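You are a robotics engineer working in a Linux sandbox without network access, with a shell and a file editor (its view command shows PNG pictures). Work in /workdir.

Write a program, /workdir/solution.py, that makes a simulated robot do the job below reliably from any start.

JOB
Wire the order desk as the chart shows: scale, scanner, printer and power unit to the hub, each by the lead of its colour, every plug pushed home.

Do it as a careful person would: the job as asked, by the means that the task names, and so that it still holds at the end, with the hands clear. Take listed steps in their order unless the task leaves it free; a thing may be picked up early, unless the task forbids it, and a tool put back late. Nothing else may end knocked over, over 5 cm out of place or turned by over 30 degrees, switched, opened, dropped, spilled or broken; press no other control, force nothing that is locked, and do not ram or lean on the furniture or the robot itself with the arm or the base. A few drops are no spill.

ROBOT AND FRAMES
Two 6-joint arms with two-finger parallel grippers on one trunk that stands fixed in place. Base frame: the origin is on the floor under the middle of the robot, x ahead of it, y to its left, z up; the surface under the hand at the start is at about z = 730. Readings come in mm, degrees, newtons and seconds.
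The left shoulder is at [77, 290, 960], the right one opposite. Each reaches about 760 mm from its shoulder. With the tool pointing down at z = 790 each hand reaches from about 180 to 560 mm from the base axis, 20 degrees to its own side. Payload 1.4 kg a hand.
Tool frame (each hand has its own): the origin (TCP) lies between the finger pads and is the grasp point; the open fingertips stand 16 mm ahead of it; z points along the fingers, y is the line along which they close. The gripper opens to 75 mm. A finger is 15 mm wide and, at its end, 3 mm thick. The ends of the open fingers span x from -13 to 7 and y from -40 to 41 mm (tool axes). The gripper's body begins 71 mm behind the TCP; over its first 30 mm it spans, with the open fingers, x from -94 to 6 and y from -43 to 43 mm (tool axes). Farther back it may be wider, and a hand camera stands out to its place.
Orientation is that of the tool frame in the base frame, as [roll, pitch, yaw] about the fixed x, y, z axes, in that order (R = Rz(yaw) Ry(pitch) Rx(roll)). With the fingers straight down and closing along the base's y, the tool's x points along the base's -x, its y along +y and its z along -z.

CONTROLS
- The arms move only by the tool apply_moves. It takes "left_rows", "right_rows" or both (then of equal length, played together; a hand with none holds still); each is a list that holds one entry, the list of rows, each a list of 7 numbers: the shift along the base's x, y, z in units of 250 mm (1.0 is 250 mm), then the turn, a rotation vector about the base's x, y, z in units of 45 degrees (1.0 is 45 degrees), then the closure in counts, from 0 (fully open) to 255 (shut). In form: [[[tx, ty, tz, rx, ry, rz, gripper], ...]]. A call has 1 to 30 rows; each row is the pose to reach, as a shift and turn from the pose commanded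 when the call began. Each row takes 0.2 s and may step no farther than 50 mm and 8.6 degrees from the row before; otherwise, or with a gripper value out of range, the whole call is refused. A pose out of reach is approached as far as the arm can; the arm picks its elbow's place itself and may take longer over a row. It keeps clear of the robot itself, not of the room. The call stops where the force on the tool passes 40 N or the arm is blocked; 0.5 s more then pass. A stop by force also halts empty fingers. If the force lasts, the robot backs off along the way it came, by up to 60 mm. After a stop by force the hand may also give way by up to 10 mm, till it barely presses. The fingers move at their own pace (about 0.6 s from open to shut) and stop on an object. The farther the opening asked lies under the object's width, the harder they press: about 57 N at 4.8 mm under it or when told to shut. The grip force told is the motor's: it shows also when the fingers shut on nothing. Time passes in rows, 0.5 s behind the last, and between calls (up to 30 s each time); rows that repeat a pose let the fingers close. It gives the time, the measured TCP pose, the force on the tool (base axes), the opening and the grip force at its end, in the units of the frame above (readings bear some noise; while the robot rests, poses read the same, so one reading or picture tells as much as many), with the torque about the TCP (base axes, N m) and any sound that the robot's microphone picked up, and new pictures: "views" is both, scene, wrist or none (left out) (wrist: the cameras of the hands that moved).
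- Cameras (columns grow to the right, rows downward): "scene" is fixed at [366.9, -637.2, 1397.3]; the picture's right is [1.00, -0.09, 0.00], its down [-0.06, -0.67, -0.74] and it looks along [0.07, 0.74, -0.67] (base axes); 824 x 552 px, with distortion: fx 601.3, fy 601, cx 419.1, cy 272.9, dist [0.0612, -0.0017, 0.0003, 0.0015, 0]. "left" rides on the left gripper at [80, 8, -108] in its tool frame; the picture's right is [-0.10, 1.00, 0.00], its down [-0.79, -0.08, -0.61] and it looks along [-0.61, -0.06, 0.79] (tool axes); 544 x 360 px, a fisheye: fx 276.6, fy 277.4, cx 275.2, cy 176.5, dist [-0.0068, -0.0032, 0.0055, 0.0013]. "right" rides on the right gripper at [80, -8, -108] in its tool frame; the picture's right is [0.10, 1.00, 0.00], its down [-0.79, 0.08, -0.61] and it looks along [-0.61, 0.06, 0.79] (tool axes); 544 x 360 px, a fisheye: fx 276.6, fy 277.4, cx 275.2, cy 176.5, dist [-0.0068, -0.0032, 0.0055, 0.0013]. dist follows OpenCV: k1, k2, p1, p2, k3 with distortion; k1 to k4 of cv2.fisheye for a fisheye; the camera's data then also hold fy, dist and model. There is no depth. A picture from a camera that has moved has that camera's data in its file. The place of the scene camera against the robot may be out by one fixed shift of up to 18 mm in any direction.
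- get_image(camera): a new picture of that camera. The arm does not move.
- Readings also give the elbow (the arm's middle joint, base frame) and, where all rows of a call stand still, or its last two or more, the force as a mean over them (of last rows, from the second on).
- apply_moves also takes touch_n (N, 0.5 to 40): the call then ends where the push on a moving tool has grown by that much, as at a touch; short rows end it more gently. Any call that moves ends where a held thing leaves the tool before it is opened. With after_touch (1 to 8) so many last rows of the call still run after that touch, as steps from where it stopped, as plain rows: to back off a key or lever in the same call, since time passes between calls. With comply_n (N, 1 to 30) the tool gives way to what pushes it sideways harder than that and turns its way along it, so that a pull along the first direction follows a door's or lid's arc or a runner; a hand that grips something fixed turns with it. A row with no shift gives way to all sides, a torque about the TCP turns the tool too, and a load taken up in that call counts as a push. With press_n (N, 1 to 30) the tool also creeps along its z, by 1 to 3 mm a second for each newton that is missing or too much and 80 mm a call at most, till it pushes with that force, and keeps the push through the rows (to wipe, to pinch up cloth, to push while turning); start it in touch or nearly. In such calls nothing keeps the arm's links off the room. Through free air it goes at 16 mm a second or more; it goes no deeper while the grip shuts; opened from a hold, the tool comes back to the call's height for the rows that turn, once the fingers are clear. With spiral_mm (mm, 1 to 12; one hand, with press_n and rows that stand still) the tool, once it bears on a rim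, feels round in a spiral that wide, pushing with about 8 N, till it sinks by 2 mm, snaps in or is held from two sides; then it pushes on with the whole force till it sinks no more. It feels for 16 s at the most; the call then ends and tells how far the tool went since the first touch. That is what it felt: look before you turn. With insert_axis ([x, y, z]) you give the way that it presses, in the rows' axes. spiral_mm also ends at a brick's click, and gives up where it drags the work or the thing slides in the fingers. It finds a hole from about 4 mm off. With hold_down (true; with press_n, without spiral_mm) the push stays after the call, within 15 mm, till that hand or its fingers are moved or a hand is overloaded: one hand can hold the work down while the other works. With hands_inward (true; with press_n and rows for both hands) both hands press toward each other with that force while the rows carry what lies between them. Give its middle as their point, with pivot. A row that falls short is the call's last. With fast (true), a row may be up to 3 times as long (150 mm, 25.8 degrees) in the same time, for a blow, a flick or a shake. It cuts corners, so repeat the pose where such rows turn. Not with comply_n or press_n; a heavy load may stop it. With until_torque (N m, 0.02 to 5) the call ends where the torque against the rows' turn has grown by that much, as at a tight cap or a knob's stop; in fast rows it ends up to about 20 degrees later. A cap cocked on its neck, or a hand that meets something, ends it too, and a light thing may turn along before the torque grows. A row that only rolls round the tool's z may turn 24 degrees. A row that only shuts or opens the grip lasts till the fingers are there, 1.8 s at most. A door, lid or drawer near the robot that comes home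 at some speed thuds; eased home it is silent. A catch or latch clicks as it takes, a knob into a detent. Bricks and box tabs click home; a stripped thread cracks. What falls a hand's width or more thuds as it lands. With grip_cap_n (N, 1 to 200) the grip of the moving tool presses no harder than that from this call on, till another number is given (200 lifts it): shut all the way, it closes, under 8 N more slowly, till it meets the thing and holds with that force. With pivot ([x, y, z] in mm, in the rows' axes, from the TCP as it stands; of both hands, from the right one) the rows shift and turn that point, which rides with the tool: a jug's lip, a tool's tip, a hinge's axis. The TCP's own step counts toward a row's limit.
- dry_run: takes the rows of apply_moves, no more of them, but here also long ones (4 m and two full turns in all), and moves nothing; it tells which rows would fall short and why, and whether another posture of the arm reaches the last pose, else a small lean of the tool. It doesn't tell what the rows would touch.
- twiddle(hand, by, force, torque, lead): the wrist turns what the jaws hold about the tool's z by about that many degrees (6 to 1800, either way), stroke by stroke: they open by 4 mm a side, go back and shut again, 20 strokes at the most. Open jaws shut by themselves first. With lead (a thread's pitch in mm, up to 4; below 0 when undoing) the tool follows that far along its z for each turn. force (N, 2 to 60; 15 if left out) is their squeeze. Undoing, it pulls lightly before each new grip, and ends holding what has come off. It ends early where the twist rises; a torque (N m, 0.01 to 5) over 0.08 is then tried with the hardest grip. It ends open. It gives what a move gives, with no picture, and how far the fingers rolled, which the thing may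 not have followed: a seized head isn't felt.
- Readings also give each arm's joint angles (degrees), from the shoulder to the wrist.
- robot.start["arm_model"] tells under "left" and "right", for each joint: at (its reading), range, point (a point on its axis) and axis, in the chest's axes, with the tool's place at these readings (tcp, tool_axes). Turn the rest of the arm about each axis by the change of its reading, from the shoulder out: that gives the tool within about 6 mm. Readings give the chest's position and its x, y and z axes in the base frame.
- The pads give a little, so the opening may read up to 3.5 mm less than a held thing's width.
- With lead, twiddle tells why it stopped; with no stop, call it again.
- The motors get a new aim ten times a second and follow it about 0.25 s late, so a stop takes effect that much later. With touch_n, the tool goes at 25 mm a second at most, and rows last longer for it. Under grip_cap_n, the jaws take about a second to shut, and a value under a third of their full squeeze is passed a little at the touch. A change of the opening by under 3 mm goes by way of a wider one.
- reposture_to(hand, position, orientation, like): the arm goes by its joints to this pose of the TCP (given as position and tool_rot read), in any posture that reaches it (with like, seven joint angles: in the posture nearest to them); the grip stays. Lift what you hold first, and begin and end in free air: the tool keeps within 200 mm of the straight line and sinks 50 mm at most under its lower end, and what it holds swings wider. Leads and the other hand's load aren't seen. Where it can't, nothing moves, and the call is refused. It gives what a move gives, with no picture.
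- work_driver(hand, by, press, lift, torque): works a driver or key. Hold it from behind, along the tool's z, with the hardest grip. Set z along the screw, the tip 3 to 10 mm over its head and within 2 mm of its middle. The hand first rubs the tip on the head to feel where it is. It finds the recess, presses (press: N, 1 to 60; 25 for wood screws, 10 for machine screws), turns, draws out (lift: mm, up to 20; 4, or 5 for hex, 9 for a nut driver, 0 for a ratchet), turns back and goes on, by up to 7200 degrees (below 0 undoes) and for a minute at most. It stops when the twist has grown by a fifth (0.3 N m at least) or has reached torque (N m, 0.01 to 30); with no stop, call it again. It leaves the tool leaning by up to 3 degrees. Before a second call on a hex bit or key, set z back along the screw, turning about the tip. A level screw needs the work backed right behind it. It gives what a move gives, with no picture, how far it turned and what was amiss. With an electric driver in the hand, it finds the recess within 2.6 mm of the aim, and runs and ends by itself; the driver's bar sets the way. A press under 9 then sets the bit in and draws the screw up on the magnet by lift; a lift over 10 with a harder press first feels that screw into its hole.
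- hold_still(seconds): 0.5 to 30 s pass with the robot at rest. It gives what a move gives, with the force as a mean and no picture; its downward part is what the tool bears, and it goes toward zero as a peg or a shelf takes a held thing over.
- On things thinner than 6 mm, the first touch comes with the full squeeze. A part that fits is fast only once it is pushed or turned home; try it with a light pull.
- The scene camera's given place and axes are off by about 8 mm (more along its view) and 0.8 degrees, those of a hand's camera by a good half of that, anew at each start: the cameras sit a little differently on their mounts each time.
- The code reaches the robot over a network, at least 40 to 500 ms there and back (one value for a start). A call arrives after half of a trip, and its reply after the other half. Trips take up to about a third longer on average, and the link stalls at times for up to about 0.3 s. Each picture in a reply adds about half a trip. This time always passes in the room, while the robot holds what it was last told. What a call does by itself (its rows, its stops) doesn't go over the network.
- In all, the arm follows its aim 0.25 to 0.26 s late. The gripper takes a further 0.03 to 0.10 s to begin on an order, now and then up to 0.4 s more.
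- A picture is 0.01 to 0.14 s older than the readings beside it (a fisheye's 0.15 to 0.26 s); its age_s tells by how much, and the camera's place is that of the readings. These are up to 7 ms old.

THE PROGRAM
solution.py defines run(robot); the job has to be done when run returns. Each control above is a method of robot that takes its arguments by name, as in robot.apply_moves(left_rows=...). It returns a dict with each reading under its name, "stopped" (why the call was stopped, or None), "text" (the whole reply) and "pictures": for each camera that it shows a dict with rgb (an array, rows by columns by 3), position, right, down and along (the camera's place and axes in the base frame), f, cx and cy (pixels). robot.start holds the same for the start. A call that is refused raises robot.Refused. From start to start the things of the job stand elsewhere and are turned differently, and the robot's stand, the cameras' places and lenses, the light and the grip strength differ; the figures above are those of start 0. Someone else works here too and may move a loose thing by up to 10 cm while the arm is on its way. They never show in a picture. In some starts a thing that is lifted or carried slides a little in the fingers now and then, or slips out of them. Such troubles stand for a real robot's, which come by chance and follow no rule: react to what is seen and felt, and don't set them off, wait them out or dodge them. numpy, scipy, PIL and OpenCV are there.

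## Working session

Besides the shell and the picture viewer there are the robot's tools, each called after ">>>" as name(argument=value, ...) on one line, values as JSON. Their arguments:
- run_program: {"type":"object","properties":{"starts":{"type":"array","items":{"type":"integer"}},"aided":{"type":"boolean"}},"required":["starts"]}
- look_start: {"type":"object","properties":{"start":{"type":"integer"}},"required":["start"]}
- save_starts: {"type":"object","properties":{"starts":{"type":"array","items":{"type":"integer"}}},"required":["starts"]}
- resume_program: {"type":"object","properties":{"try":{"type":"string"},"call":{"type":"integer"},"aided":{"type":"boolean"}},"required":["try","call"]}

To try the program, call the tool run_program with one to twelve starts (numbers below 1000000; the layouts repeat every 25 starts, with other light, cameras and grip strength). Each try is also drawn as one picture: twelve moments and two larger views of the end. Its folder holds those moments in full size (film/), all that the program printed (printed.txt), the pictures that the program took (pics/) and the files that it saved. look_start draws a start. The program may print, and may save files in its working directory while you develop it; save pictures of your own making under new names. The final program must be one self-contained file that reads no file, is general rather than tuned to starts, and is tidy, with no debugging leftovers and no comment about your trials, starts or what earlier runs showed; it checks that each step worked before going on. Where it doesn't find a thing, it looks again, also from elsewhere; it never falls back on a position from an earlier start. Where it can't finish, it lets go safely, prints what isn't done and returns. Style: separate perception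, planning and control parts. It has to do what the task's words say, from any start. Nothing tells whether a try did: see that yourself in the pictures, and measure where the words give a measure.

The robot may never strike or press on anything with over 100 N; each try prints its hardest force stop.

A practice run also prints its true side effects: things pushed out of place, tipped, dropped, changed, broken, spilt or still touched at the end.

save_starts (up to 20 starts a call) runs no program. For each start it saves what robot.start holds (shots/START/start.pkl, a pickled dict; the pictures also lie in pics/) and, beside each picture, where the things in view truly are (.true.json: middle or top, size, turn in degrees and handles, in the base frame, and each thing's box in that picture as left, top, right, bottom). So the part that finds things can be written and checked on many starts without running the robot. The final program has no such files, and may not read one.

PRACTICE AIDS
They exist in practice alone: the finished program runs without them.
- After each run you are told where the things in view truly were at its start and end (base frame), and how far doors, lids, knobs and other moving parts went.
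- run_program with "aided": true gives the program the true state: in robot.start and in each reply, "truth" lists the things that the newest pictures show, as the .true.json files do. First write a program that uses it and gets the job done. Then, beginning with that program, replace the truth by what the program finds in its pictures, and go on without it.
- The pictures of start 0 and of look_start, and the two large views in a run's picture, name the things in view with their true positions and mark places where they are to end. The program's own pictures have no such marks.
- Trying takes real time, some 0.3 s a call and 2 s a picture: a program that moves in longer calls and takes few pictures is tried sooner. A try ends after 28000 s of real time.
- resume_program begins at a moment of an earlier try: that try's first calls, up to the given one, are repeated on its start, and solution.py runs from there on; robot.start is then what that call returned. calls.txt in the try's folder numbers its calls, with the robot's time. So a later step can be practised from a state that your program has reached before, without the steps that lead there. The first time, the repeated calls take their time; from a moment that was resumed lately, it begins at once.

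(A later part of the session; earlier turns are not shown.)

```bash
cd /workdir; ls; ls src runs; wc src/*; cat src/a_head.py src/b_things.py
```

```text
A.pkl
A_keep.pkl
T.pkl
T0.pkl
__pycache__
ba0.py
ba1.pkl
ba1.py
ba2.py
boot.py
build_t.py
build_t2.py
build_t3.py
cal_plug.py
cal_plug2.py
clean_t.py
dev.py
geo.py
kin.py
lib.py
meas_t.py
mont.py
pics
runs
sets.pkl
shots
solution.py
src
start0
v
runs:
003_start0
004_start0
005_start15
005_start2
005_start7

src:
a_head.py
b_print.py
b_things.py
c_view.py
d_fronts.py
e_hand.py
f_desk.py
g_plugs.py
   78   311  2522 src/a_head.py
   70   104  6032 src/b_print.py
   88   600  4428 src/b_things.py
   82   347  3393 src/c_view.py
  118   787  6119 src/d_fronts.py
   62   337  3037 src/e_hand.py
  153   855  7817 src/f_desk.py
   88   587  4611 src/g_plugs.py
  739  3928 37959 total
"""Wires the order desk: four leads, eight plugs, each pushed home in the socket of its colour.

The arms' readings are off by degrees, so every fine measure is taken from a hand camera: the print
on the devices' fronts tells where the camera is, and a plug's outline tells where the plug is.
Units are mm and degrees. The file has four parts: models, perception, planning and control.
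"""
import base64
import zlib
from dataclasses import dataclass, field

import cv2
import numpy as np
from scipy import ndimage
from scipy.spatial.transform import Rotation


# ======================================================================================
# Geometry
# ======================================================================================

def turn(vector):
    """Rotation matrix of a rotation vector in degrees."""
    return cv2.Rodrigues(np.radians(np.asarray(vector, float)))[0]


def turn_vector(matrix):
    return Rotation.from_matrix(matrix).as_rotvec(degrees=True)


def heading(yaw, pitch=0.0, roll=0.0):
    """Axes of a thing whose x points along yaw, raised by pitch."""
    return turn([0, 0, yaw]) @ turn([0, -pitch, 0]) @ turn([roll, 0, 0])


def yaw_of(vector):
    return float(np.degrees(np.arctan2(vector[1], vector[0])))


def wrap(angle):
    return (angle + 180.0) % 360.0 - 180.0


def unit(vector):
    return vector / (np.linalg.norm(vector, axis=-1, keepdims=True) + 1e-12)


class Pose:
    """A rigid frame: its axes R (columns) and its origin p."""

    def __init__(self, R=None, p=(0.0, 0.0, 0.0)):
        self.R = np.eye(3) if R is None else np.asarray(R, float)
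        self.p = np.asarray(p, float)

    def __matmul__(self, other):
        return Pose(self.R @ other.R, self.R @ other.p + self.p)

    @property
    def inv(self):
        return Pose(self.R.T, -self.R.T @ self.p)

    def out(self, points):
        """Points of this frame, in the outer one."""
        return np.asarray(points, float) @ self.R.T + self.p

    def into(self, points):
        return (np.asarray(points, float) - self.p) @ self.R

    def shifted(self, by):
        return Pose(self.R, self.p + by)

    def nudged(self, step, about=None):
        """Turned by step[:3] about a point (the origin if none), then shifted by step[3:]."""
        about = self.p if about is None else about
        R = turn(step[:3])
        return Pose(R @ self.R, about + R @ (self.p - about) + step[3:])

    def step_to(self, other):
        return np.r_[turn_vector(other.R @ self.R.T), other.p - self.p]


# ======================================================================================
# Models of the things
# ======================================================================================

DESK_Z = 730.0
SOCKET_HEIGHT = 40.0
STRIP_HEIGHT = 22.5
PRINT_GRAIN = 0.5
PRINT_TOP, PRINT_BOTTOM = 66.0, 4.0


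class Front:
    """A device's front, in the frame of the body that it belongs to (y to the left, z up).

    Hub, scanner and power unit are screwed down in one line and make up one body, the bank.
    `rows` are the lines of print (first, last, height) besides the sockets' own words and strips.
    """

    def __init__(self, name, body, left, right, sockets, rows):
        self.name, self.body, self.left, self.right, self.sockets = name, body, left, right, sockets
        self.pale = body != "bank"
        packed = np.frombuffer(zlib.decompress(base64.b64decode(PRINT[name])), np.uint8)
        levels = np.stack([packed >> shift & 3 for shift in (6, 4, 2, 0)], 1)
        self.ink = levels.reshape(-1, round((left - right) / PRINT_GRAIN)).astype(np.float32) / 3
        self.outline = np.array([(u, v) for u in np.linspace(left, right, 5) for v in (PRINT_BOTTOM, PRINT_TOP)])
        patches = []
        for middle in sockets.values():
            patches += [(middle + side, STRIP_HEIGHT, 7, 6.5) for side in (-14, 14)]
            patches += [(middle + side, 58.5, 7, 6.5) for side in (-13, -4.5, 4.5, 13)]
            patches += [(middle, SOCKET_HEIGHT, 10, 8)]
        for first, last, height in rows:
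            patches += [(u, height, 7, 6.5) for u in np.linspace(first, last, int(abs(last - first) / 9) + 2)]
        self.patches = np.array(patches, float)


FRONTS = {front.name: front for front in (
    Front("hub", "bank", 92, -92, {"red": 69.0, "yellow": 23.0, "blue": -23.0, "white": -69.0}, [(45, -45, 10.5)]),
    Front("scanner", "bank", 171, 111, {"red": 141.0}, [(163, 119, 10.5)]),
    Front("power", "bank", -119, -163, {"white": -141.0}, [(-134, -148, 10.5)]),
    Front("printer", "printer", 22, -88, {"blue": 0.0}, [(-10, -77, 10.5)]),
    Front("scale", "scale", 142, -22, {"yellow": 0.0}, [(102, 25, 11), (136, 72, 30), (136, 72, 54)]),
)}
BODIES = {"bank": FRONTS["hub"], "printer": FRONTS["printer"], "scale": FRONTS["scale"]}


class Shape:
    """A kind of plug. Its frame lies in the shoulder of its body; x points along the metal tip."""

    BOOT = 10.0

    def __init__(self, name, length, width, height, tip, tip_width, round_body=False):
        self.name, self.length, self.width, self.height = name, length, width, height
        self.tip, self.tip_width, self.round = tip, tip_width, round_body
        angles = np.radians(np.arange(0, 360, 15) + 7.5)
        circle = np.stack([np.cos(angles), np.sin(angles)], 1)
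        bevel = 1.0
        corner = np.array([width, height]) / 2 - bevel
        rim = circle * (width / 2 - bevel) if round_body else np.sign(circle) * corner
        self.body = np.vstack([self._ring(x, rim + circle * bevel * grow) for x, grow in
                               ((0, 0.3), (-0.3, 0.75), (-bevel, 1), (bevel - length, 1), (0.3 - length, 0.75), (-length, 0.3))])
        self.boot = np.vstack([self._ring(-length, circle * 4.0), self._ring(-length - self.BOOT, circle * 3.0)])
        self.tail = np.vstack([self._ring(-length - self.BOOT - x, circle * 2.3) for x in (0, 8)])

    @staticmethod
    def _ring(x, points):
        return np.column_stack([np.full(len(points), float(x)), points])


USB_A = Shape("USB-A", 25, 17, 10, 12, 12)
USB_C = Shape("USB-C", 25, 14, 9, 7, 8.3)
JACK = Shape("jack", 27, 12, 12, 14, 3.5, round_body=True)
BARREL = Shape("barrel", 27, 12, 12, 10, 5.5, round_body=True)
NETWORK = Shape("network", 26, 15, 12, 14, 11.7)

# The chart: for each lead, its two sockets from left to right, with the plug that each takes.
WIRING = {
    "red": (("scanner", JACK), ("hub", USB_A)),
    "white": (("hub", BARREL), ("power", BARREL)),
    "yellow": (("scale", USB_C), ("hub", USB_A)),
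    "blue": (("hub", NETWORK), ("printer", NETWORK)),
}

# A finger's corners in the tool frame, y counted outward from its pad.
FINGER = np.array([(6, 0, 16), (6, 2.4, 16), (-4.5, 0, 16), (-4.5, 2.4, 16), (6, 7.5, -10), (6, 0, -10),
                   (6, 24.5, -49), (6, 25.5, -68), (6, 0, -68), (-45, 0, -40), (-45, 20, -60), (-18, 0, -3)], float)
FINGER_PIECES = ((0, 1, 2, 3, 4, 5, 11), (4, 5, 6, 7, 8, 9, 10, 11))
```

```bash
cd /workdir; cat src/c_view.py src/d_fronts.py src/e_hand.py
```

```text
# ======================================================================================
# Perception: cameras
# ======================================================================================

class Lens:
    """Fisheye projection of a hand camera, with the ray of every pixel."""

    def __init__(self, picture):
        self.f = np.array([picture["f"], picture["fy"]])
        self.c = np.array([picture["cx"], picture["cy"]])
        self.k = np.asarray(picture["dist"], float)
        self.height, self.width = picture["rgb"].shape[:2]
        grid = np.stack(np.meshgrid(np.arange(self.width), np.arange(self.height)), -1)
        self.rays = self.ray(grid)
        self.usable = np.linalg.norm(grid - self.c, axis=-1) < 0.535 * self.width

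    def _stretch(self, angle):
        a = angle * angle
        return 1 + a * (self.k[0] + a * (self.k[1] + a * (self.k[2] + a * self.k[3])))

    def pixel(self, points):
        radius = np.hypot(points[..., 0], points[..., 1]) + 1e-9
        angle = np.minimum(np.arctan2(radius, points[..., 2]), 1.7)
        return points[..., :2] * (angle * self._stretch(angle) / radius)[..., None] * self.f + self.c

    def ray(self, pixels):
        flat = (np.asarray(pixels, float) - self.c) / self.f
        radius = np.linalg.norm(flat, axis=-1) + 1e-9
        angle = radius
        for _ in range(5):
            angle = radius / self._stretch(angle)
        return np.concatenate([flat * (np.sin(angle) / radius)[..., None], np.cos(angle)[..., None]], -1)

    def holds(self, pixels, margin=0.0):
        return ((pixels[..., 0] >= margin) & (pixels[..., 0] <= self.width - 1 - margin)
                & (pixels[..., 1] >= margin) & (pixels[..., 1] <= self.height - 1 - margin)
                & (np.linalg.norm(pixels - self.c, axis=-1) < 0.535 * self.width - margin))


def read_tool(reply, side):
    R = Rotation.from_euler("xyz", reply[side + "_tool_rot"], degrees=True).as_matrix()
    return Pose(R, reply[side + "_position"])


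def read_camera(picture):
    axes = np.array([picture["right"], picture["down"], picture["along"]], float).T
    return Pose(Rotation.from_matrix(axes).as_matrix(), picture["position"])


class View:
    """One picture of a hand camera. `camera` is the best estimate of where it truly was."""

    def __init__(self, lens, picture, tool, gap):
        self.lens = lens
        self.rgb = picture["rgb"].astype(np.float32)
        self.read = read_camera(picture)
        self.camera = self.read
        self.tool = tool
        self.gap = gap
        self.located = False
        self.spread = None
        self.matches = {}
        self.hidden = np.zeros(self.rgb.shape[:2], bool)
        self.bright = self.rgb.max(2)
        self.dark = 255.0 - self.rgb.min(2)

    def pixel(self, points):
        return self.lens.pixel(self.camera.into(points))

    def on_level(self, pixels, z):
        rays = self.lens.ray(pixels) @ self.camera.R.T
        return self.camera.p + rays * ((z - self.camera.p[2]) / np.minimum(rays[..., 2], -1e-3))[..., None]


def sample(image, pixels, outside=0.0):
    """Bilinear values of an image at an array of pixels."""
    grid = np.ascontiguousarray(pixels, np.float32)
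    grid = grid.reshape(-1, grid.shape[-2], 2)
    values = cv2.remap(image, grid, None, cv2.INTER_LINEAR, borderValue=outside)
    return values.reshape(pixels.shape[:-1] + image.shape[2:])


# ======================================================================================
# Perception: the devices' fronts, and the camera's place from them
# ======================================================================================

def front_pose(place):
    """Frame of a front at (x, y, yaw): x into the device, y to the left, z up from the desk."""
    return Pose(heading(place[2]), [place[0], place[1], DESK_Z])


def on_front(spots):
    """(left, up) on a front as points of its frame."""
    spots = np.asarray(spots, float)
    return np.concatenate([np.zeros(spots.shape[:-1] + (1,)), spots], -1)


def draw_front(view, front, pose, margin):
    """The front's print as the camera would see it, in a window of the picture: (ink, corner)."""
    outline = view.pixel(pose.out(on_front(front.outline)))
    low = np.maximum(np.floor(outline.min(0)) - margin, 0).astype(int)
    high = np.minimum(np.ceil(outline.max(0)) + margin, [view.lens.width, view.lens.height]).astype(int)
    eye = pose.inv @ view.camera
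    if np.any(high - low < 8) or eye.p[0] > -20:
        return None, low
    rays = view.lens.rays[low[1]:high[1], low[0]:high[0]] @ eye.R.T
    spots = eye.p[1:] + rays[..., 1:] * (-eye.p[0] / np.maximum(rays[..., 0], 1e-3))[..., None]
    sight = np.array([0.0, np.clip(eye.p[1], front.right, front.left), SOCKET_HEIGHT]) - eye.p
    reach = np.linalg.norm(sight)
    slant = np.sqrt(1 - np.minimum((sight[1:] / reach) ** 2, 0.95))
    blur = 0.5 * reach / view.lens.f[0] / slant / PRINT_GRAIN
    ink = cv2.GaussianBlur(np.pad(front.ink, 8), (0, 0), blur[0], sigmaY=blur[1])
    drawn = sample(ink, (np.array([front.left, PRINT_TOP]) - spots) / PRINT_GRAIN + 7.5)
    return cv2.GaussianBlur(drawn, (0, 0), 0.7), low


def likeness_maps(view, front, pose, reach):
    """For each patch of the print in sight: its spot, its expected pixel, its correlation by shift."""
    drawn, corner = draw_front(view, front, pose, 8)
    if drawn is None:
        return []
    seen = view.dark if front.pale else view.bright
    seen = cv2.copyMakeBorder(seen, reach, reach, reach, reach, cv2.BORDER_REPLICATE)
    middles, halves = front.patches[:, :2], front.patches[:, 2:]
    corners = middles[:, None] + halves[:, None] * np.array([[-1, -1], [-1, 1], [1, 1], [1, -1]])
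    corners = view.pixel(pose.out(on_front(corners)))
    expected = view.pixel(pose.out(on_front(middles)))
    sizes = np.maximum(np.round(0.5 * (np.abs(corners - expected[:, None]).max(1)
                                       + np.abs(corners - expected[:, None]).mean(1))), 4).astype(int)
    across = np.linalg.norm(corners[:, 0] - corners[:, 3], axis=1) / (2 * halves[:, 0])
    maps = []
    for spot, pixel, half, scale in zip(middles, expected, sizes, across):
        low, high = np.round(pixel).astype(int) - half, np.round(pixel).astype(int) + half + 1
        if scale < 0.4 or not view.lens.holds(pixel, half.max() + 1) or np.any(low < corner):
            continue
        patch = drawn[low[1] - corner[1]:high[1] - corner[1], low[0] - corner[0]:high[0] - corner[0]]
        if patch.shape != tuple((high - low)[::-1]) or patch.std() < 0.02:
            continue
        if view.hidden[low[1]:high[1], low[0]:high[0]].mean() > (0.03 if reach < 6 else 0.8):
            continue
        window = seen[low[1]:high[1] + 2 * reach, low[0]:high[0] + 2 * reach]
        maps.append((spot, pixel, cv2.matchTemplate(window, patch, cv2.TM_CCOEFF_NORMED)))
    return maps


def fine_peak(likeness, row, column):
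    """Sub-pixel offset of a correlation peak and the square root of its weight, or None."""
    if not (0 < row < len(likeness) - 1 and 0 < column < len(likeness) - 1):
        return None
    n = likeness[row - 1:row + 2, column - 1:column + 2].astype(float)
    if n[1, 1] < n.max():
        return None
    slope = np.array([n[1, 2] - n[1, 0], n[2, 1] - n[0, 1]]) / 2
    mixed = (n[0, 2] + n[2, 0] - n[0, 0] - n[2, 2]) / 4
    bend = np.array([[2 * n[1, 1] - n[1, 0] - n[1, 2], mixed], [mixed, 2 * n[1, 1] - n[0, 1] - n[2, 1]]])
    sharpness, axes = np.linalg.eigh(bend)
    sharpness = np.maximum(sharpness, 1e-4)
    offset = axes @ np.clip(axes.T @ slope / sharpness, -0.8, 0.8)
    noise = np.sqrt(0.15 ** 2 + 0.05 * (1.01 - n[1, 1]) / sharpness)
    return offset, axes.T / noise[:, None]


def match_front(view, front, pose, reach):
    """Patches of the print found within `reach` pixels of their place: (spots, pixels, weights)."""
    maps = likeness_maps(view, front, pose, reach)
    if not maps:
        return None
    slack, middle = reach, np.array([reach, reach])
    if reach >= 6:
        slack = 4
        votes = sum(np.maximum(ndimage.maximum_filter(m, 5) - 0.5, 0) ** 2 for _, _, m in maps)
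        middle = np.array(np.unravel_index(np.argmax(cv2.GaussianBlur(votes, (0, 0), 1.0)), votes.shape))
    low = np.maximum(middle - slack, 0)
    found = []
    for spot, pixel, likeness in maps:
        near = likeness[low[0]:middle[0] + slack + 1, low[1]:middle[1] + slack + 1]
        row, column = low + np.unravel_index(np.argmax(near), near.shape)
        peak = fine_peak(likeness, row, column) if likeness[row, column] > 0.72 else None
        if peak is not None:
            found.append((spot, pixel + peak[0] + [column - reach, row - reach], peak[1]))
    if len(found) < (4 if reach >= 6 else 2):
        return None
    return tuple(np.array(column) for column in zip(*found))


def least_squares(residuals, start, information, mean, rounds=6, scale=2.0):
    """Gauss-Newton with a Gaussian prior and Cauchy weights on groups of residuals (rows)."""
    x = np.array(start, float)
    for _ in range(rounds):
        r = residuals(x)
        weight = 1 / np.sqrt(1 + (r ** 2).sum(1, keepdims=True) / scale ** 2)
        J = np.stack([((residuals(x + 0.01 * e) - r) * weight).ravel() / 0.01 for e in np.eye(len(x))], 1)
        total = J.T @ J + information
        step = np.linalg.solve(total, information @ (mean - x) - J.T @ (r * weight).ravel())
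        x += step
        if np.abs(step).max() < 0.01:
            break
    return x, np.linalg.inv(total)


# ======================================================================================
# Perception: the hand in its own camera
# ======================================================================================

def fill_hull(canvas, pixels, value=1):
    hull = cv2.convexHull(np.round(pixels * 16).astype(np.int32))
    cv2.fillConvexPoly(canvas, hull, value, cv2.LINE_8, 4)


def finger_points(gap, sign):
    return FINGER * [1, sign, 1] + [0, sign * gap / 2, 0]


def draw_fingers(lens, mount, gap, zoom=1):
    """The fingers' silhouette for a camera that sits at `mount` in the tool frame."""
    canvas = np.zeros((lens.height * zoom, lens.width * zoom), np.uint8)
    for sign in (-1, 1):
        pixels = (lens.pixel(mount.into(finger_points(gap, sign))) + 0.5) * zoom - 0.5
        for piece in FINGER_PIECES:
            fill_hull(canvas, pixels[list(piece)])
    return canvas


def hidden_by_hand(lens, mount, gap):
    canvas = draw_fingers(lens, mount, gap)
    reach = max(gap / 2 + 24, 44)
    body = np.array([(x, y, z) for y in np.linspace(-reach, reach, 7) for x, z in ((6, -67), (-30, -130))], float)
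    fill_hull(canvas, lens.pixel(mount.into(body)))
    return (cv2.dilate(canvas, np.ones((3, 3), np.uint8)) > 0) | ~lens.usable


def fit_mount(views, nominal):
    """Where the camera truly sits on the hand, from pictures of the fingertips against the desk."""
    mount = nominal
    for reach in (26, 4, 3):
        tips, pixels = [], []
        for view in views:
            drawn = cv2.resize(draw_fingers(view.lens, mount, view.gap, 4).astype(np.float32),
                               (view.lens.width, view.lens.height), interpolation=cv2.INTER_AREA)
            drawn = cv2.GaussianBlur(1 - drawn, (0, 0), 0.8)
            light = view.bright
            for sign in (-1, 1):
                tip = np.array([6, sign * (view.gap / 2 + 1.2), 12])
                pixel = view.lens.pixel(mount.into(tip))
                x, y = np.round(pixel).astype(int)
                window = light[y - 14 - reach:y + 15 + reach, x - 12 - reach:x + 13 + reach]
                likeness = cv2.matchTemplate(window, drawn[y - 14:y + 15, x - 12:x + 13], cv2.TM_CCOEFF_NORMED)
                row, column = np.unravel_index(np.argmax(likeness), likeness.shape)
                peak = fine_peak(likeness, row, column) if likeness.max() > 0.75 else None
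                if peak is not None:
                    tips.append(tip)
                    pixels.append(pixel + peak[0] + [column - reach, row - reach])
        if len({np.sign(tip[1]) for tip in tips}) < 2:
            return None
        tips, pixels, lens = np.array(tips), np.array(pixels), views[0].lens
        step, _ = least_squares(lambda x: (lens.pixel(nominal.nudged(x).into(tips)) - pixels) / 0.3,
                                nominal.step_to(mount), np.diag(1 / np.repeat([0.3, 4.0], 3) ** 2), np.zeros(6),
                                rounds=12, scale=10.0 if reach > 6 else 2.0)
        mount = nominal.nudged(step)
    return mount
```

```bash
cd /workdir; cat src/f_desk.py src/g_plugs.py
```

```text
# ======================================================================================
# Perception: the map of the desk
# ======================================================================================

def tints(view):
    """For each colour of lead, a picture of how strongly a pixel shows it (about 0 to 1)."""
    if not hasattr(view, "tints"):
        rays = view.lens.rays[::6, ::6] @ view.camera.R.T
        reach = (DESK_Z - view.camera.p[2]) / np.minimum(rays[..., 2], -1e-3)
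        ground = view.camera.p + rays * reach[..., None]
        on_desk = ((ground[..., 0] > 230) & (ground[..., 0] < 480) & (np.abs(ground[..., 1]) < 380)
                   & ~view.hidden[::6, ::6])
        coarse = view.rgb[::6, ::6]
        grey = np.median(coarse[on_desk if on_desk.sum() > 100 else view.lens.usable[::6, ::6]], axis=0)
        r, g, b = np.moveaxis(view.rgb / grey, -1, 0)
        floor = np.maximum(np.maximum(r, g), b) + 0.15
        view.balanced = view.rgb / grey
        view.tints = {"red": (r - np.maximum(g, b) - np.abs(g - b)) / floor,
                      "yellow": (np.minimum(r, g) - b - 0.5 * np.abs(r - g)) / floor,
                      "blue": (b - r - 0.5 * np.maximum(g - b, 0)) / floor,
                      "white": np.minimum(np.minimum(r, g), b) - 1.0}
    return view.tints


def strip_blobs(view, colour):
    """Pixels of the flat blobs of a colour that may be a socket's strip."""
    mask = ((tints(view)[colour] > 0.25) & ~view.hidden).astype(np.uint8)
    _, _, stats, centres = cv2.connectedComponentsWithStats(mask)
    return [centre for (_, _, w, h, area), centre in zip(stats[1:], centres[1:])
            if 20 < area < 1500 and 9 < w < 90 and w > 1.2 * h and area > 0.3 * w * h]


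def guess_front(view, front):
    """Likely places of a front, best first, from the strips of its colours and the print round them."""
    seen = view.dark if front.pale else view.bright
    seen = cv2.GaussianBlur(seen, (0, 0), 0.7)
    ink = np.minimum(seen - cv2.blur(cv2.erode(seen, np.ones((15, 15))), (15, 15)), 50) * ~view.hidden
    grain, slack = 1.25, 3
    wanted = cv2.resize(front.ink, None, fx=PRINT_GRAIN / grain, fy=PRINT_GRAIN / grain, interpolation=cv2.INTER_AREA)
    wanted = cv2.GaussianBlur(wanted, (0, 0), 0.8)
    lefts = front.left - grain * (np.arange(-slack, wanted.shape[1] + slack) + 0.5)
    ups = PRINT_TOP - grain * (np.arange(-slack, wanted.shape[0] + slack) + 0.5)
    spots = on_front(np.stack(np.meshgrid(lefts, ups), -1))
    guesses = []
    for colour, left in front.sockets.items():
        for pixel in strip_blobs(view, colour) if colour != "white" else ():
            best = (0.0, None)
            for lift in (np.arange(-4, 5, 2) if view.located else np.arange(-24, 25, 3)):
                strip = view.on_level(pixel, DESK_Z + STRIP_HEIGHT + lift)
                if not (350 < strip[0] < 720 and abs(strip[1]) < 520):
                    continue
                for yaw in (np.arange(-36, 37, 4) if front.pale else np.arange(-9, 10, 3)):
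                    R = heading(yaw)
                    pose = Pose(R, strip - R @ [0, left, STRIP_HEIGHT])
                    likeness = cv2.matchTemplate(sample(ink, view.pixel(pose.out(spots))), wanted, cv2.TM_CCOEFF_NORMED)
                    if likeness.max() > best[0]:
                        best = (likeness.max(), np.array([pose.p[0], pose.p[1], yaw]))
            if best[0] > 0.4:
                guesses.append(best)
    return [place for _, place in sorted(guesses, key=lambda guess: -guess[0])]


class Desk:
    """The fronts' places (x, y, yaw) with their joint covariance, refined by every picture."""

    def __init__(self):
        self.names = []
        self.places = np.zeros((0, 3))
        self.covariance = np.zeros((0, 0))

    def copy(self):
        other = Desk()
        other.names, other.places, other.covariance = list(self.names), self.places.copy(), self.covariance.copy()
        return other

    def pose(self, name):
        return front_pose(self.places[self.names.index(name)])

    def socket(self, name, colour):
        """Frame of a socket's mouth, x pointing into it."""
        return self.pose(FRONTS[name].body) @ Pose(None, [0, FRONTS[name].sockets[colour], SOCKET_HEIGHT])

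    def add(self, name, place):
        self.names.append(name)
        self.places = np.vstack([self.places, place])
        self.covariance = np.pad(self.covariance, (0, 3))
        self.loosen(name, 15.0, 5.0)

    def forget(self, name):
        index = self.names.index(name)
        keep = np.arange(len(self.covariance)) // 3 != index
        self.covariance = self.covariance[np.ix_(keep, keep)]
        self.places = np.delete(self.places, index, 0)
        del self.names[index]

    def loosen(self, name, shift, swing):
        index = 3 * self.names.index(name) + np.arange(3)
        self.covariance[index, index] += np.array([shift, shift, swing]) ** 2

    def locate(self, view, doubt):
        """Moves view.camera to where the print says it was; `doubt` is its (degrees, mm) beforehand."""
        if not self.names:
            return False
        guess, pivot = view.camera, view.tool.p
        size = 6 + self.places.size
        information = np.zeros((size, size))
        information[:6, :6] = np.diag(1 / np.repeat(doubt, 3) ** 2)
        information[6:, 6:] = np.linalg.inv(self.covariance + np.diag(np.tile([0.05, 0.05, 0.02], len(self.names)) ** 2))
        mean = np.r_[np.zeros(6), self.places.ravel()]
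        x, covariance, matches = mean, None, {}

        def misses(x, name):
            spots, pixels, weights = matches[name]
            index = 6 + 3 * self.names.index(FRONTS[name].body)
            points = guess.nudged(x[:6], pivot).into(front_pose(x[index:index + 3]).out(on_front(spots)))
            return np.einsum("nij,nj->ni", weights, view.lens.pixel(points) - pixels)

        for reach in (26 if doubt[0] > 1.0 else 12, 8, 3, 2):
            view.camera = guess.nudged(x[:6], pivot)
            places = dict(zip(self.names, x[6:].reshape(-1, 3)))
            matches = {name: match_front(view, front, front_pose(places[front.body]), reach)
                       for name, front in FRONTS.items() if front.body in places}
            matches = {name: match for name, match in matches.items() if match is not None}
            if sum(len(match[0]) for match in matches.values()) < 5:
                view.camera = guess
                return False
            for scale in ((30.0, 8.0, 3.0) if reach > 6 else (2.0,)):
                x, covariance = least_squares(lambda x: np.vstack([misses(x, name) for name in matches]),
                                              x, information, mean, 3, scale)
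        good = {name: int((np.linalg.norm(misses(x, name), axis=1) < 3).sum()) for name in matches}
        if sum(good.values()) < 7:
            view.camera = guess
            return False
        view.camera, view.spread, view.located = guess.nudged(x[:6], pivot), covariance[:6, :6], True
        view.matches, view.good = matches, good
        self.places, self.covariance = x[6:].reshape(-1, 3), covariance[6:, 6:]
        return True

    def discover(self, view, doubt):
        """Adds the fronts that a picture shows and the map lacks."""
        for name, front in BODIES.items():
            if name in self.names:
                continue
            for place in guess_front(view, front)[:2]:
                trial, before = self.copy(), dict(vars(view))
                trial.add(name, place)
                if trial.locate(view, (1.1, 3.0) if view.located else doubt) \
                        and view.good.get(front.name, 0) >= min(0.65 * len(front.patches), 16):
                    vars(self).update(vars(trial))
                    break
                vars(view).update(before)


# ======================================================================================
# Perception: plugs
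# ======================================================================================

def contrast(view, colour):
    """A picture in which a lead of this colour is brighter than anything round it."""
    tints(view)
    r, g, b = np.moveaxis(view.balanced, -1, 0)
    mixes = {"red": lambda: r - (g + b) / 2, "yellow": lambda: (r + g) / 2 - b,
             "blue": lambda: b - r, "white": lambda: np.minimum(np.minimum(r, g), b)}
    return np.ascontiguousarray(mixes[colour](), np.float32)


def outline(view, shape, pose, count=56):
    """Points of the body's silhouette: (points in the plug's frame, their pixels, outward normals)."""
    pixels = view.pixel(pose.out(shape.body))
    ring = cv2.convexHull(pixels.astype(np.float32), returnPoints=False).ravel()
    ring = np.r_[ring, ring[0]]
    run = np.r_[0, np.cumsum(np.linalg.norm(np.diff(pixels[ring], axis=0), axis=1))]
    at = (np.arange(count) + 0.5) * run[-1] / count
    points = np.stack([np.interp(at, run, axis) for axis in shape.body[ring].T], 1)
    ahead, behind = (np.stack([np.interp((at + d) % run[-1], run, axis) for axis in pixels[ring].T], 1) for d in (1, -1))
    normals = unit(ahead - behind)[:, ::-1] * [1, -1]
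    pixels = view.pixel(pose.out(points))
    normals *= np.sign(((pixels - pixels.mean(0)) * normals).sum())
    boot = cv2.convexHull(view.pixel(pose.out(np.vstack([shape.boot, shape.tail]))).astype(np.float32))
    free = np.array([cv2.pointPolygonTest(boot, (float(x), float(y)), True) < -1.5 for x, y in pixels + normals])
    return points[free], pixels[free], normals[free]


def find_edges(view, image, shape, pose, reach, held):
    """Where the silhouette is seen: (points in the plug's frame, seen pixels, normals), and the share seen."""
    points, pixels, normals = outline(view, shape, pose)
    usable = view.lens.holds(pixels, reach + 2)
    if not held:
        usable &= sample(view.hidden.astype(np.float32), pixels[None])[0] == 0
    points, pixels, normals = points[usable], pixels[usable], normals[usable]
    if len(points) < 8:
        return None, 0.0
    steps = np.arange(-reach - 2, reach + 2.01, 0.25)
    along = normals[:, ::-1] * [1, -1]
    profiles = sum(sample(image, pixels[:, None] + normals[:, None] * steps[:, None] + along[:, None] * side)
                   for side in (-1, 0, 1)) / 3
    fall = -ndimage.gaussian_filter1d(profiles, 3.0, axis=1, order=1)[:, 7:-7] * 4
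    steps = steps[7:-7]
    best = np.argmax(fall * np.exp(-0.5 * (steps / (1.2 * reach)) ** 2), axis=1)
    rows = np.arange(len(best))
    for _ in range(4):
        best = np.clip(best, 1, len(steps) - 2)
        best += np.argmax(np.stack([fall[rows, best + d] for d in (-1, 0, 1)]), 0) - 1
    inner = (best > 0) & (best < len(steps) - 1)
    best = np.clip(best, 1, len(steps) - 2)
    before, peak, after = (fall[rows, best + d] for d in (-1, 0, 1))
    offsets = steps[best] + 0.125 * np.clip((after - before) / np.maximum(2 * peak - before - after, 1e-9), -1, 1)
    strong = inner & (peak > max(0.25 * np.percentile(peak, 75), 0.025))
    return (points[strong], (pixels + normals * offsets[:, None])[strong], normals[strong]), len(points)


def fit_plug(views, colour, shape, guess, doubt, held=False, reaches=(6, 3, 2)):
    """Fits a plug's pose to its silhouette in pictures.

    `doubt` is the spread of the guess in the plug's own axes: three turns about the middle of its
    body, three shifts. Returns the pose and the share of the silhouette that agrees with it.
    """
    middle = np.array([-shape.length / 2, 0, 0])
    images = [contrast(view, colour) for view in views]
    information = np.diag(1 / np.asarray(doubt, float) ** 2)
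    x, share = np.zeros(6), 0.0

    def posed(x):
        return guess @ Pose().nudged(x, middle)

    for reach in reaches:
        found = [(view, *find_edges(view, image, shape, posed(x), reach, held)) for view, image in zip(views, images)]
        found = [entry for entry in found if entry[1] is not None and len(entry[1][0])]
        if not found:
            return guess, 0.0

        def misses(x):
            pose = posed(x)
            return np.concatenate([((view.pixel(pose.out(points)) - pixels) * normals).sum(1)
                                   for view, (points, pixels, normals), _ in found])[:, None] / 0.5

        x, _ = least_squares(misses, x, information, np.zeros(6), 4, 0.7 * reach)
        share = (np.abs(misses(x)) < 1.6).sum() / sum(entry[2] for entry in found)
    return posed(x), float(share)
```

```bash
cd /workdir; cat dev.py kin.py lib.py mont.py build_t.py; cat solution.py
```

```text
import numpy as np, pickle, os, sys
from scipy.spatial.transform import Rotation as Rot
R0=np.diag([-1.,1,-1])
def ori(yaw,tilt,roll=0):
    return Rot.from_euler('ZYX',[yaw,-tilt,roll],degrees=True).as_matrix()@R0
LOG=[]
class Arm:
    def __init__(s,robot,h):
        s.r=robot;s.h=h;s.sync(robot.start);s.g=0 if robot.start[h+'_finger_gap']>70 else 255
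    def sync(s,o):
        s.p=np.array(o[s.h+'_position'],float);s.R=Rot.from_euler('xyz',o[s.h+'_tool_rot'],degrees=True).as_matrix()
    def go(s,p,R=None,g=None,step=30,hold=2,**kw):
        if g is not None:s.g=g
        if R is None:R=s.R
        d=np.array(p,float)-s.p;w=Rot.from_matrix(R@s.R.T).as_rotvec(degrees=True)
        n=int(max(1,np.ceil(np.linalg.norm(d)/step),np.ceil(np.linalg.norm(w)/7)))
        rows=[[*(d*(i+1)/n/250),*(w*(i+1)/n/45),s.g] for i in range(n)]
        rows+= [rows[-1]]*hold
        o=s.r.apply_moves(**{s.h+'_rows':[[[float(x) for x in r] for r in rows]]},**kw)
        s.p=np.array(p,float);s.R=R
        if o['stopped']: s.sync(o)
        print(s.h,'cmd',np.round(p,1),'->',o[s.h+'_position'],o[s.h+'_tool_rot'],'F',o[s.h+'_contact_force'],'gap',o[s.h+'_finger_gap'],o[s.h+'_grip_force'],o['stopped'])
        extra=[l for l in o['text'].split('\n') if not l.startswith(('left','right','chest','time'))]
        if extra: print('    ',extra)
        LOG.append(o)
        return o
def save(): pickle.dump(LOG,open('out.pkl','wb'))
import numpy as np
from scipy.spatial.transform import Rotation as Rot
class Kin:
    def __init__(s,start,h):
        m=start['arm_model'][h];k=[0,1,3,4,5,6]
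        s.q0=np.array(m['at'])[k];s.pt=np.array(m['point'])[k]+start['chest position'];s.ax=np.array(m['axis'])[k];s.ax/=np.linalg.norm(s.ax,axis=1)[:,None]
        s.tcp=np.array(m['tcp'])+start['chest position'];s.R=Rot.from_matrix(np.array(m['tool_axes']).T).as_matrix()
    def fk(s,q):
        R=np.eye(3);t=np.zeros(3);A=[];Pp=[]
        for i in range(6):
            A.append(R@s.ax[i]);Pp.append(R@s.pt[i]+t)
            D=Rot.from_rotvec(s.ax[i]*np.radians(q[i]-s.q0[i])).as_matrix()
            t=t+R@(s.pt[i]-D@s.pt[i]);R=R@D
        p=R@s.tcp+t;A=np.array(A)
        J=np.vstack([np.cross(A,p-np.array(Pp)).T*np.pi/180,A.T])
        return p,R@s.R,J
    def ik(s,p,R,q):
        q=np.array(q,float)
        for _ in range(12):
            a,B,J=s.fk(q);q+=np.linalg.solve(J,np.r_[p-a,Rot.from_matrix(R@B.T).as_rotvec(degrees=True)])
        return q
import glob
_src=''.join(open(f).read() for f in sorted(glob.glob('/workdir/src/*.py')))
open('/tmp/all_src.py','w').write(_src)
exec(compile(_src,'/tmp/all_src.py','exec'))
import pickle
np.set_printoptions(precision=2,suppress=True,linewidth=200)
_L={}
def views_of(path,key=None):
    out=pickle.load(open(path,'rb'));V=[]
    for i,o in enumerate(out):
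        for c,p in o['pictures'].items():
            if c=='scene': continue
            k=(p['f'],p['cx'],p['cy'],tuple(p['dist']))
            if k not in _L:_L[k]=Lens(p)
            v=View(_L[k],p,read_tool(o,c),o[c+'_finger_gap']);v.side=c;v.i=i;v.o=o;V.append(v)
    return V
import sys,cv2,numpy as np
def mont(files,out,scale=1.5,cols=2,rot=True,gamma=0.7,crop=None):
    ims=[]
    for f in files:
        im=cv2.imread(f) if isinstance(f,str) else f
        if rot: im=im[::-1,::-1]
        if crop: im=im[crop[1]:crop[3],crop[0]:crop[2]]
        im=(255*(im/255.)**gamma).astype(np.uint8)
        im=cv2.resize(im,None,fx=scale,fy=scale,interpolation=cv2.INTER_CUBIC)
        if isinstance(f,str): cv2.putText(im,f.split('/')[-1],(5,18),0,0.6,(0,255,255),1)
        ims.append(im)
    while len(ims)%cols: ims.append(np.zeros_like(ims[0]))
    cv2.imwrite(out,np.vstack([np.hstack(ims[i:i+cols]) for i in range(0,len(ims),cols)]))
from lib import *
import time,sys
def dataset(path):
    V=views_of(path);M={}
    for side in('left','right'):
        vs=[v for v in V if v.side==side];nom=vs[0].tool.inv@vs[0].read
        ms=[fit_mount([v],nom) for v in vs if v.gap>50];st=np.median([nom.step_to(m) for m in ms if m is not None],0);M[side]=nom.nudged(st)
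    for v in V:
        v.mount=M[v.side];v.camera=v.tool@v.mount;v.prior=v.camera;v.hidden=hidden_by_hand(v.lens,v.mount,v.gap)
    return V
PATHS=['runs/004_start0/out.pkl','runs/005_start2/out.pkl','runs/005_start7/out.pkl','runs/005_start15/out.pkl']
if __name__=='__main__':
  for path in PATHS:
    V=dataset(path);D=Desk();t=time.time()
    for v in V:
        D.locate(v,(2.5,3.));D.discover(v,(2.5,3.))
    print(path,time.time()-t,dict(zip(D.names,D.places.round(1).tolist())))
    print([sum(v.good.values()) if v.located else 0 for v in V])
    pickle.dump((D.names,D.places),open(path+'.places','wb'))
import sys;sys.path.insert(0,'/workdir')
from dev import *
def run(robot):
    T={t['name']:t for t in robot.start['truth']}
    L=Arm(robot,'left');Rr=Arm(robot,'right')
    L.go([300,330,950],ori(0,20),views='both')
    Rr.go([300,-300,950],ori(0,20),views='both')
    for o in LOG: T.update({t['name']:t for t in o['truth']})
    pr=np.array(T['slip printer']['centre']);sc=np.array(T['postal scale']['centre'])
    x=min(pr[0],sc[0])-100;yh=(pr[1]+sc[1])/2
    rng=np.random.default_rng(1)
    Rr.go([x-150,pr[1],860],ori(0,30),views='wrist')
    for y in np.linspace(pr[1]-40,yh+20,12):
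        Rr.go([x-rng.uniform(35,70),y,rng.uniform(785,825)],ori(rng.uniform(-12,12),rng.uniform(38,48),rng.uniform(-5,5)),views='wrist')
    Rr.go([x-150,yh-100,900],ori(0,20),views='wrist')
    Rr.go([300,-300,950],ori(0,10))
    L.go([x-150,sc[1],860],ori(0,30),views='wrist')
    for y in np.linspace(sc[1]+40,yh-20,13):
        L.go([x-rng.uniform(35,70)+(15 if y>sc[1]-70 else 0),y,rng.uniform(785,825)],ori(rng.uniform(-12,12),rng.uniform(40,48),rng.uniform(-5,5)),views='wrist')
    save()
```

View /workdir/start0/pics/000_scene.png

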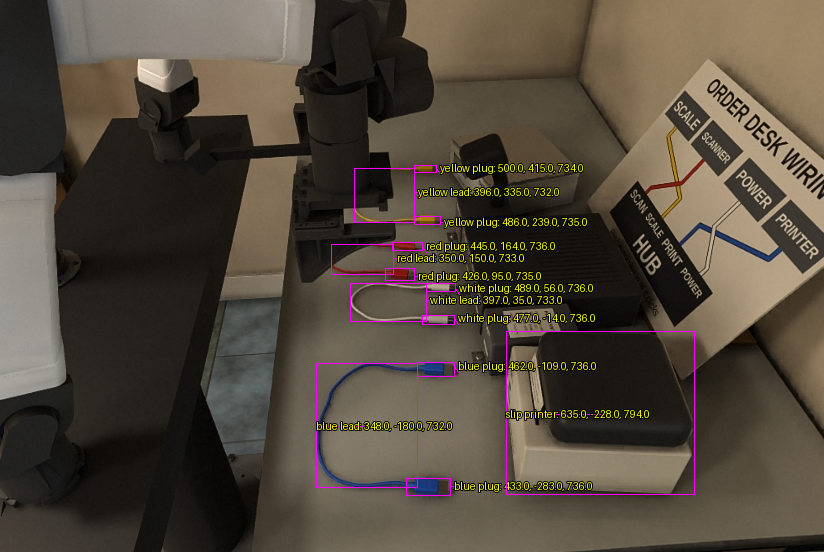

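```bash
cd /workdir; ls shots/0 shots/0/pics; cat shots/0/pics/*scene*.true.json | head -c 5000; ls v | head -80; ls runs/004_start0 runs/004_start0/pics | head -40
```

```text
shots/0:
pics
start.pkl

shots/0/pics:
000_left.json
000_left.png
000_left.true.json
000_right.json
000_right.png
000_right.true.json
000_scene.json
000_scene.png
000_scene.true.json
{"time_s": 0.0, "things": [{"name": "red lead", "centre": [350.0, 150.0, 733.0], "corners": [[405.0, 100.0, 735.0], [422.0, 170.0, 736.0], [317.0, 184.0, 732.0], [304.0, 140.0, 732.0]], "top_z": 736.0, "box": [331, 244, 393, 274]}, {"name": "red plug", "centre": [445.0, 164.0, 736.0], "size": [12.0, 12.0, 52.0], "yaw": -104.0, "tilt": 90, "foot_top_z": [730.0, 742.0], "box": [392, 242, 422, 250]}, {"name": "red plug", "centre": [426.0, 95.0, 735.0], "size": [17.0, 10.0, 47.0], "yaw": -103.0, "tilt": 90, "foot_top_z": [730.0, 740.0], "box": [385, 268, 414, 280]}, {"name": "yellow lead", "centre": [396.0, 335.0, 732.0], "corners": [[465.0, 241.0, 735.0], [480.0, 416.0, 734.0], [376.0, 406.0, 732.0], [366.0, 264.0, 732.0]], "top_z": 735.0, "box": [354, 168, 414, 222]}, {"name": "yellow plug", "centre": [500.0, 415.0, 734.0], "size": [14.0, 9.0, 44.0], "yaw": -95.0, "tilt": 90, "foot_top_z": [730.0, 739.0], "box": [414, 165, 436, 172]}, {"name": "yellow plug", "centre": [486.0, 239.0, 735.0], "size": [17.0, 10.0, 47.0], "yaw": -95.0, "tilt": 90, "foot_top_z": [730.0, 740.0], "box": [414, 216, 440, 224]}, {"name": "blue lead", "centre": [348.0, -180.0, 732.0], "corners": [[410.0, -279.0, 736.0], [438.0, -106.0, 736.0], [346.0, -100.0, 732.0], [316.0, -253.0, 732.0]], "top_z": 736.0, "box": [316, 363, 417, 487]}, {"name": "blue plug", "centre": [433.0, -283.0, 736.0], "size": [15.0, 12.0, 51.0], "yaw": -99.0, "tilt": 90, "foot_top_z":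 [730.0, 742.0], "box": [406, 478, 450, 495]}, {"name": "blue plug", "centre": [462.0, -109.0, 736.0], "size": [15.0, 12.0, 51.0], "yaw": -99.0, "tilt": 90, "foot_top_z": [730.0, 742.0], "box": [417, 362, 454, 376]}, {"name": "white lead", "centre": [397.0, 35.0, 733.0], "corners": [[456.0, -11.0, 736.0], [467.0, 60.0, 736.0], [365.0, 70.0, 732.0], [352.0, 22.0, 732.0]], "top_z": 736.0, "box": [350, 283, 426, 321]}, {"name": "white plug", "centre": [477.0, -14.0, 736.0], "size": [12.0, 12.0, 48.0], "yaw": -99.0, "tilt": 90, "foot_top_z": [730.0, 742.0], "box": [422, 315, 454, 324]}, {"name": "white plug", "centre": [489.0, 56.0, 736.0], "size": [12.0, 12.0, 48.0], "yaw": -100.0, "tilt": 90, "foot_top_z": [730.0, 742.0], "box": [426, 283, 455, 291]}, {"name": "slip printer", "centre": [635.0, -228.0, 794.0], "size": [150.0, 180.0, 128.0], "yaw": -97.0, "tilt": 0, "foot_top_z": [730.0, 858.0], "box": [506, 331, 694, 494]}]}a.png
b.png
m0.png
m1.png
m2.png
runs/004_start0:
calls.txt
film
film.png
out.pkl
out.pkl.loc
out.pkl.places
pics
printed.txt
solution.py

runs/004_start0/pics:
000_left.json
000_left.png
000_right.json
000_right.png
000_scene.json
000_scene.png
003_right.json
003_right.png
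005_right.json
005_right.png
006_right.json
006_right.png
007_right.json
007_right.png
009_right.json
009_right.png
010_right.json
010_right.png
011_right.json
011_right.png
013_right.json
013_right.png
014_right.json
014_right.png
015_right.json
015_right.png
017_right.json
017_right.png
```

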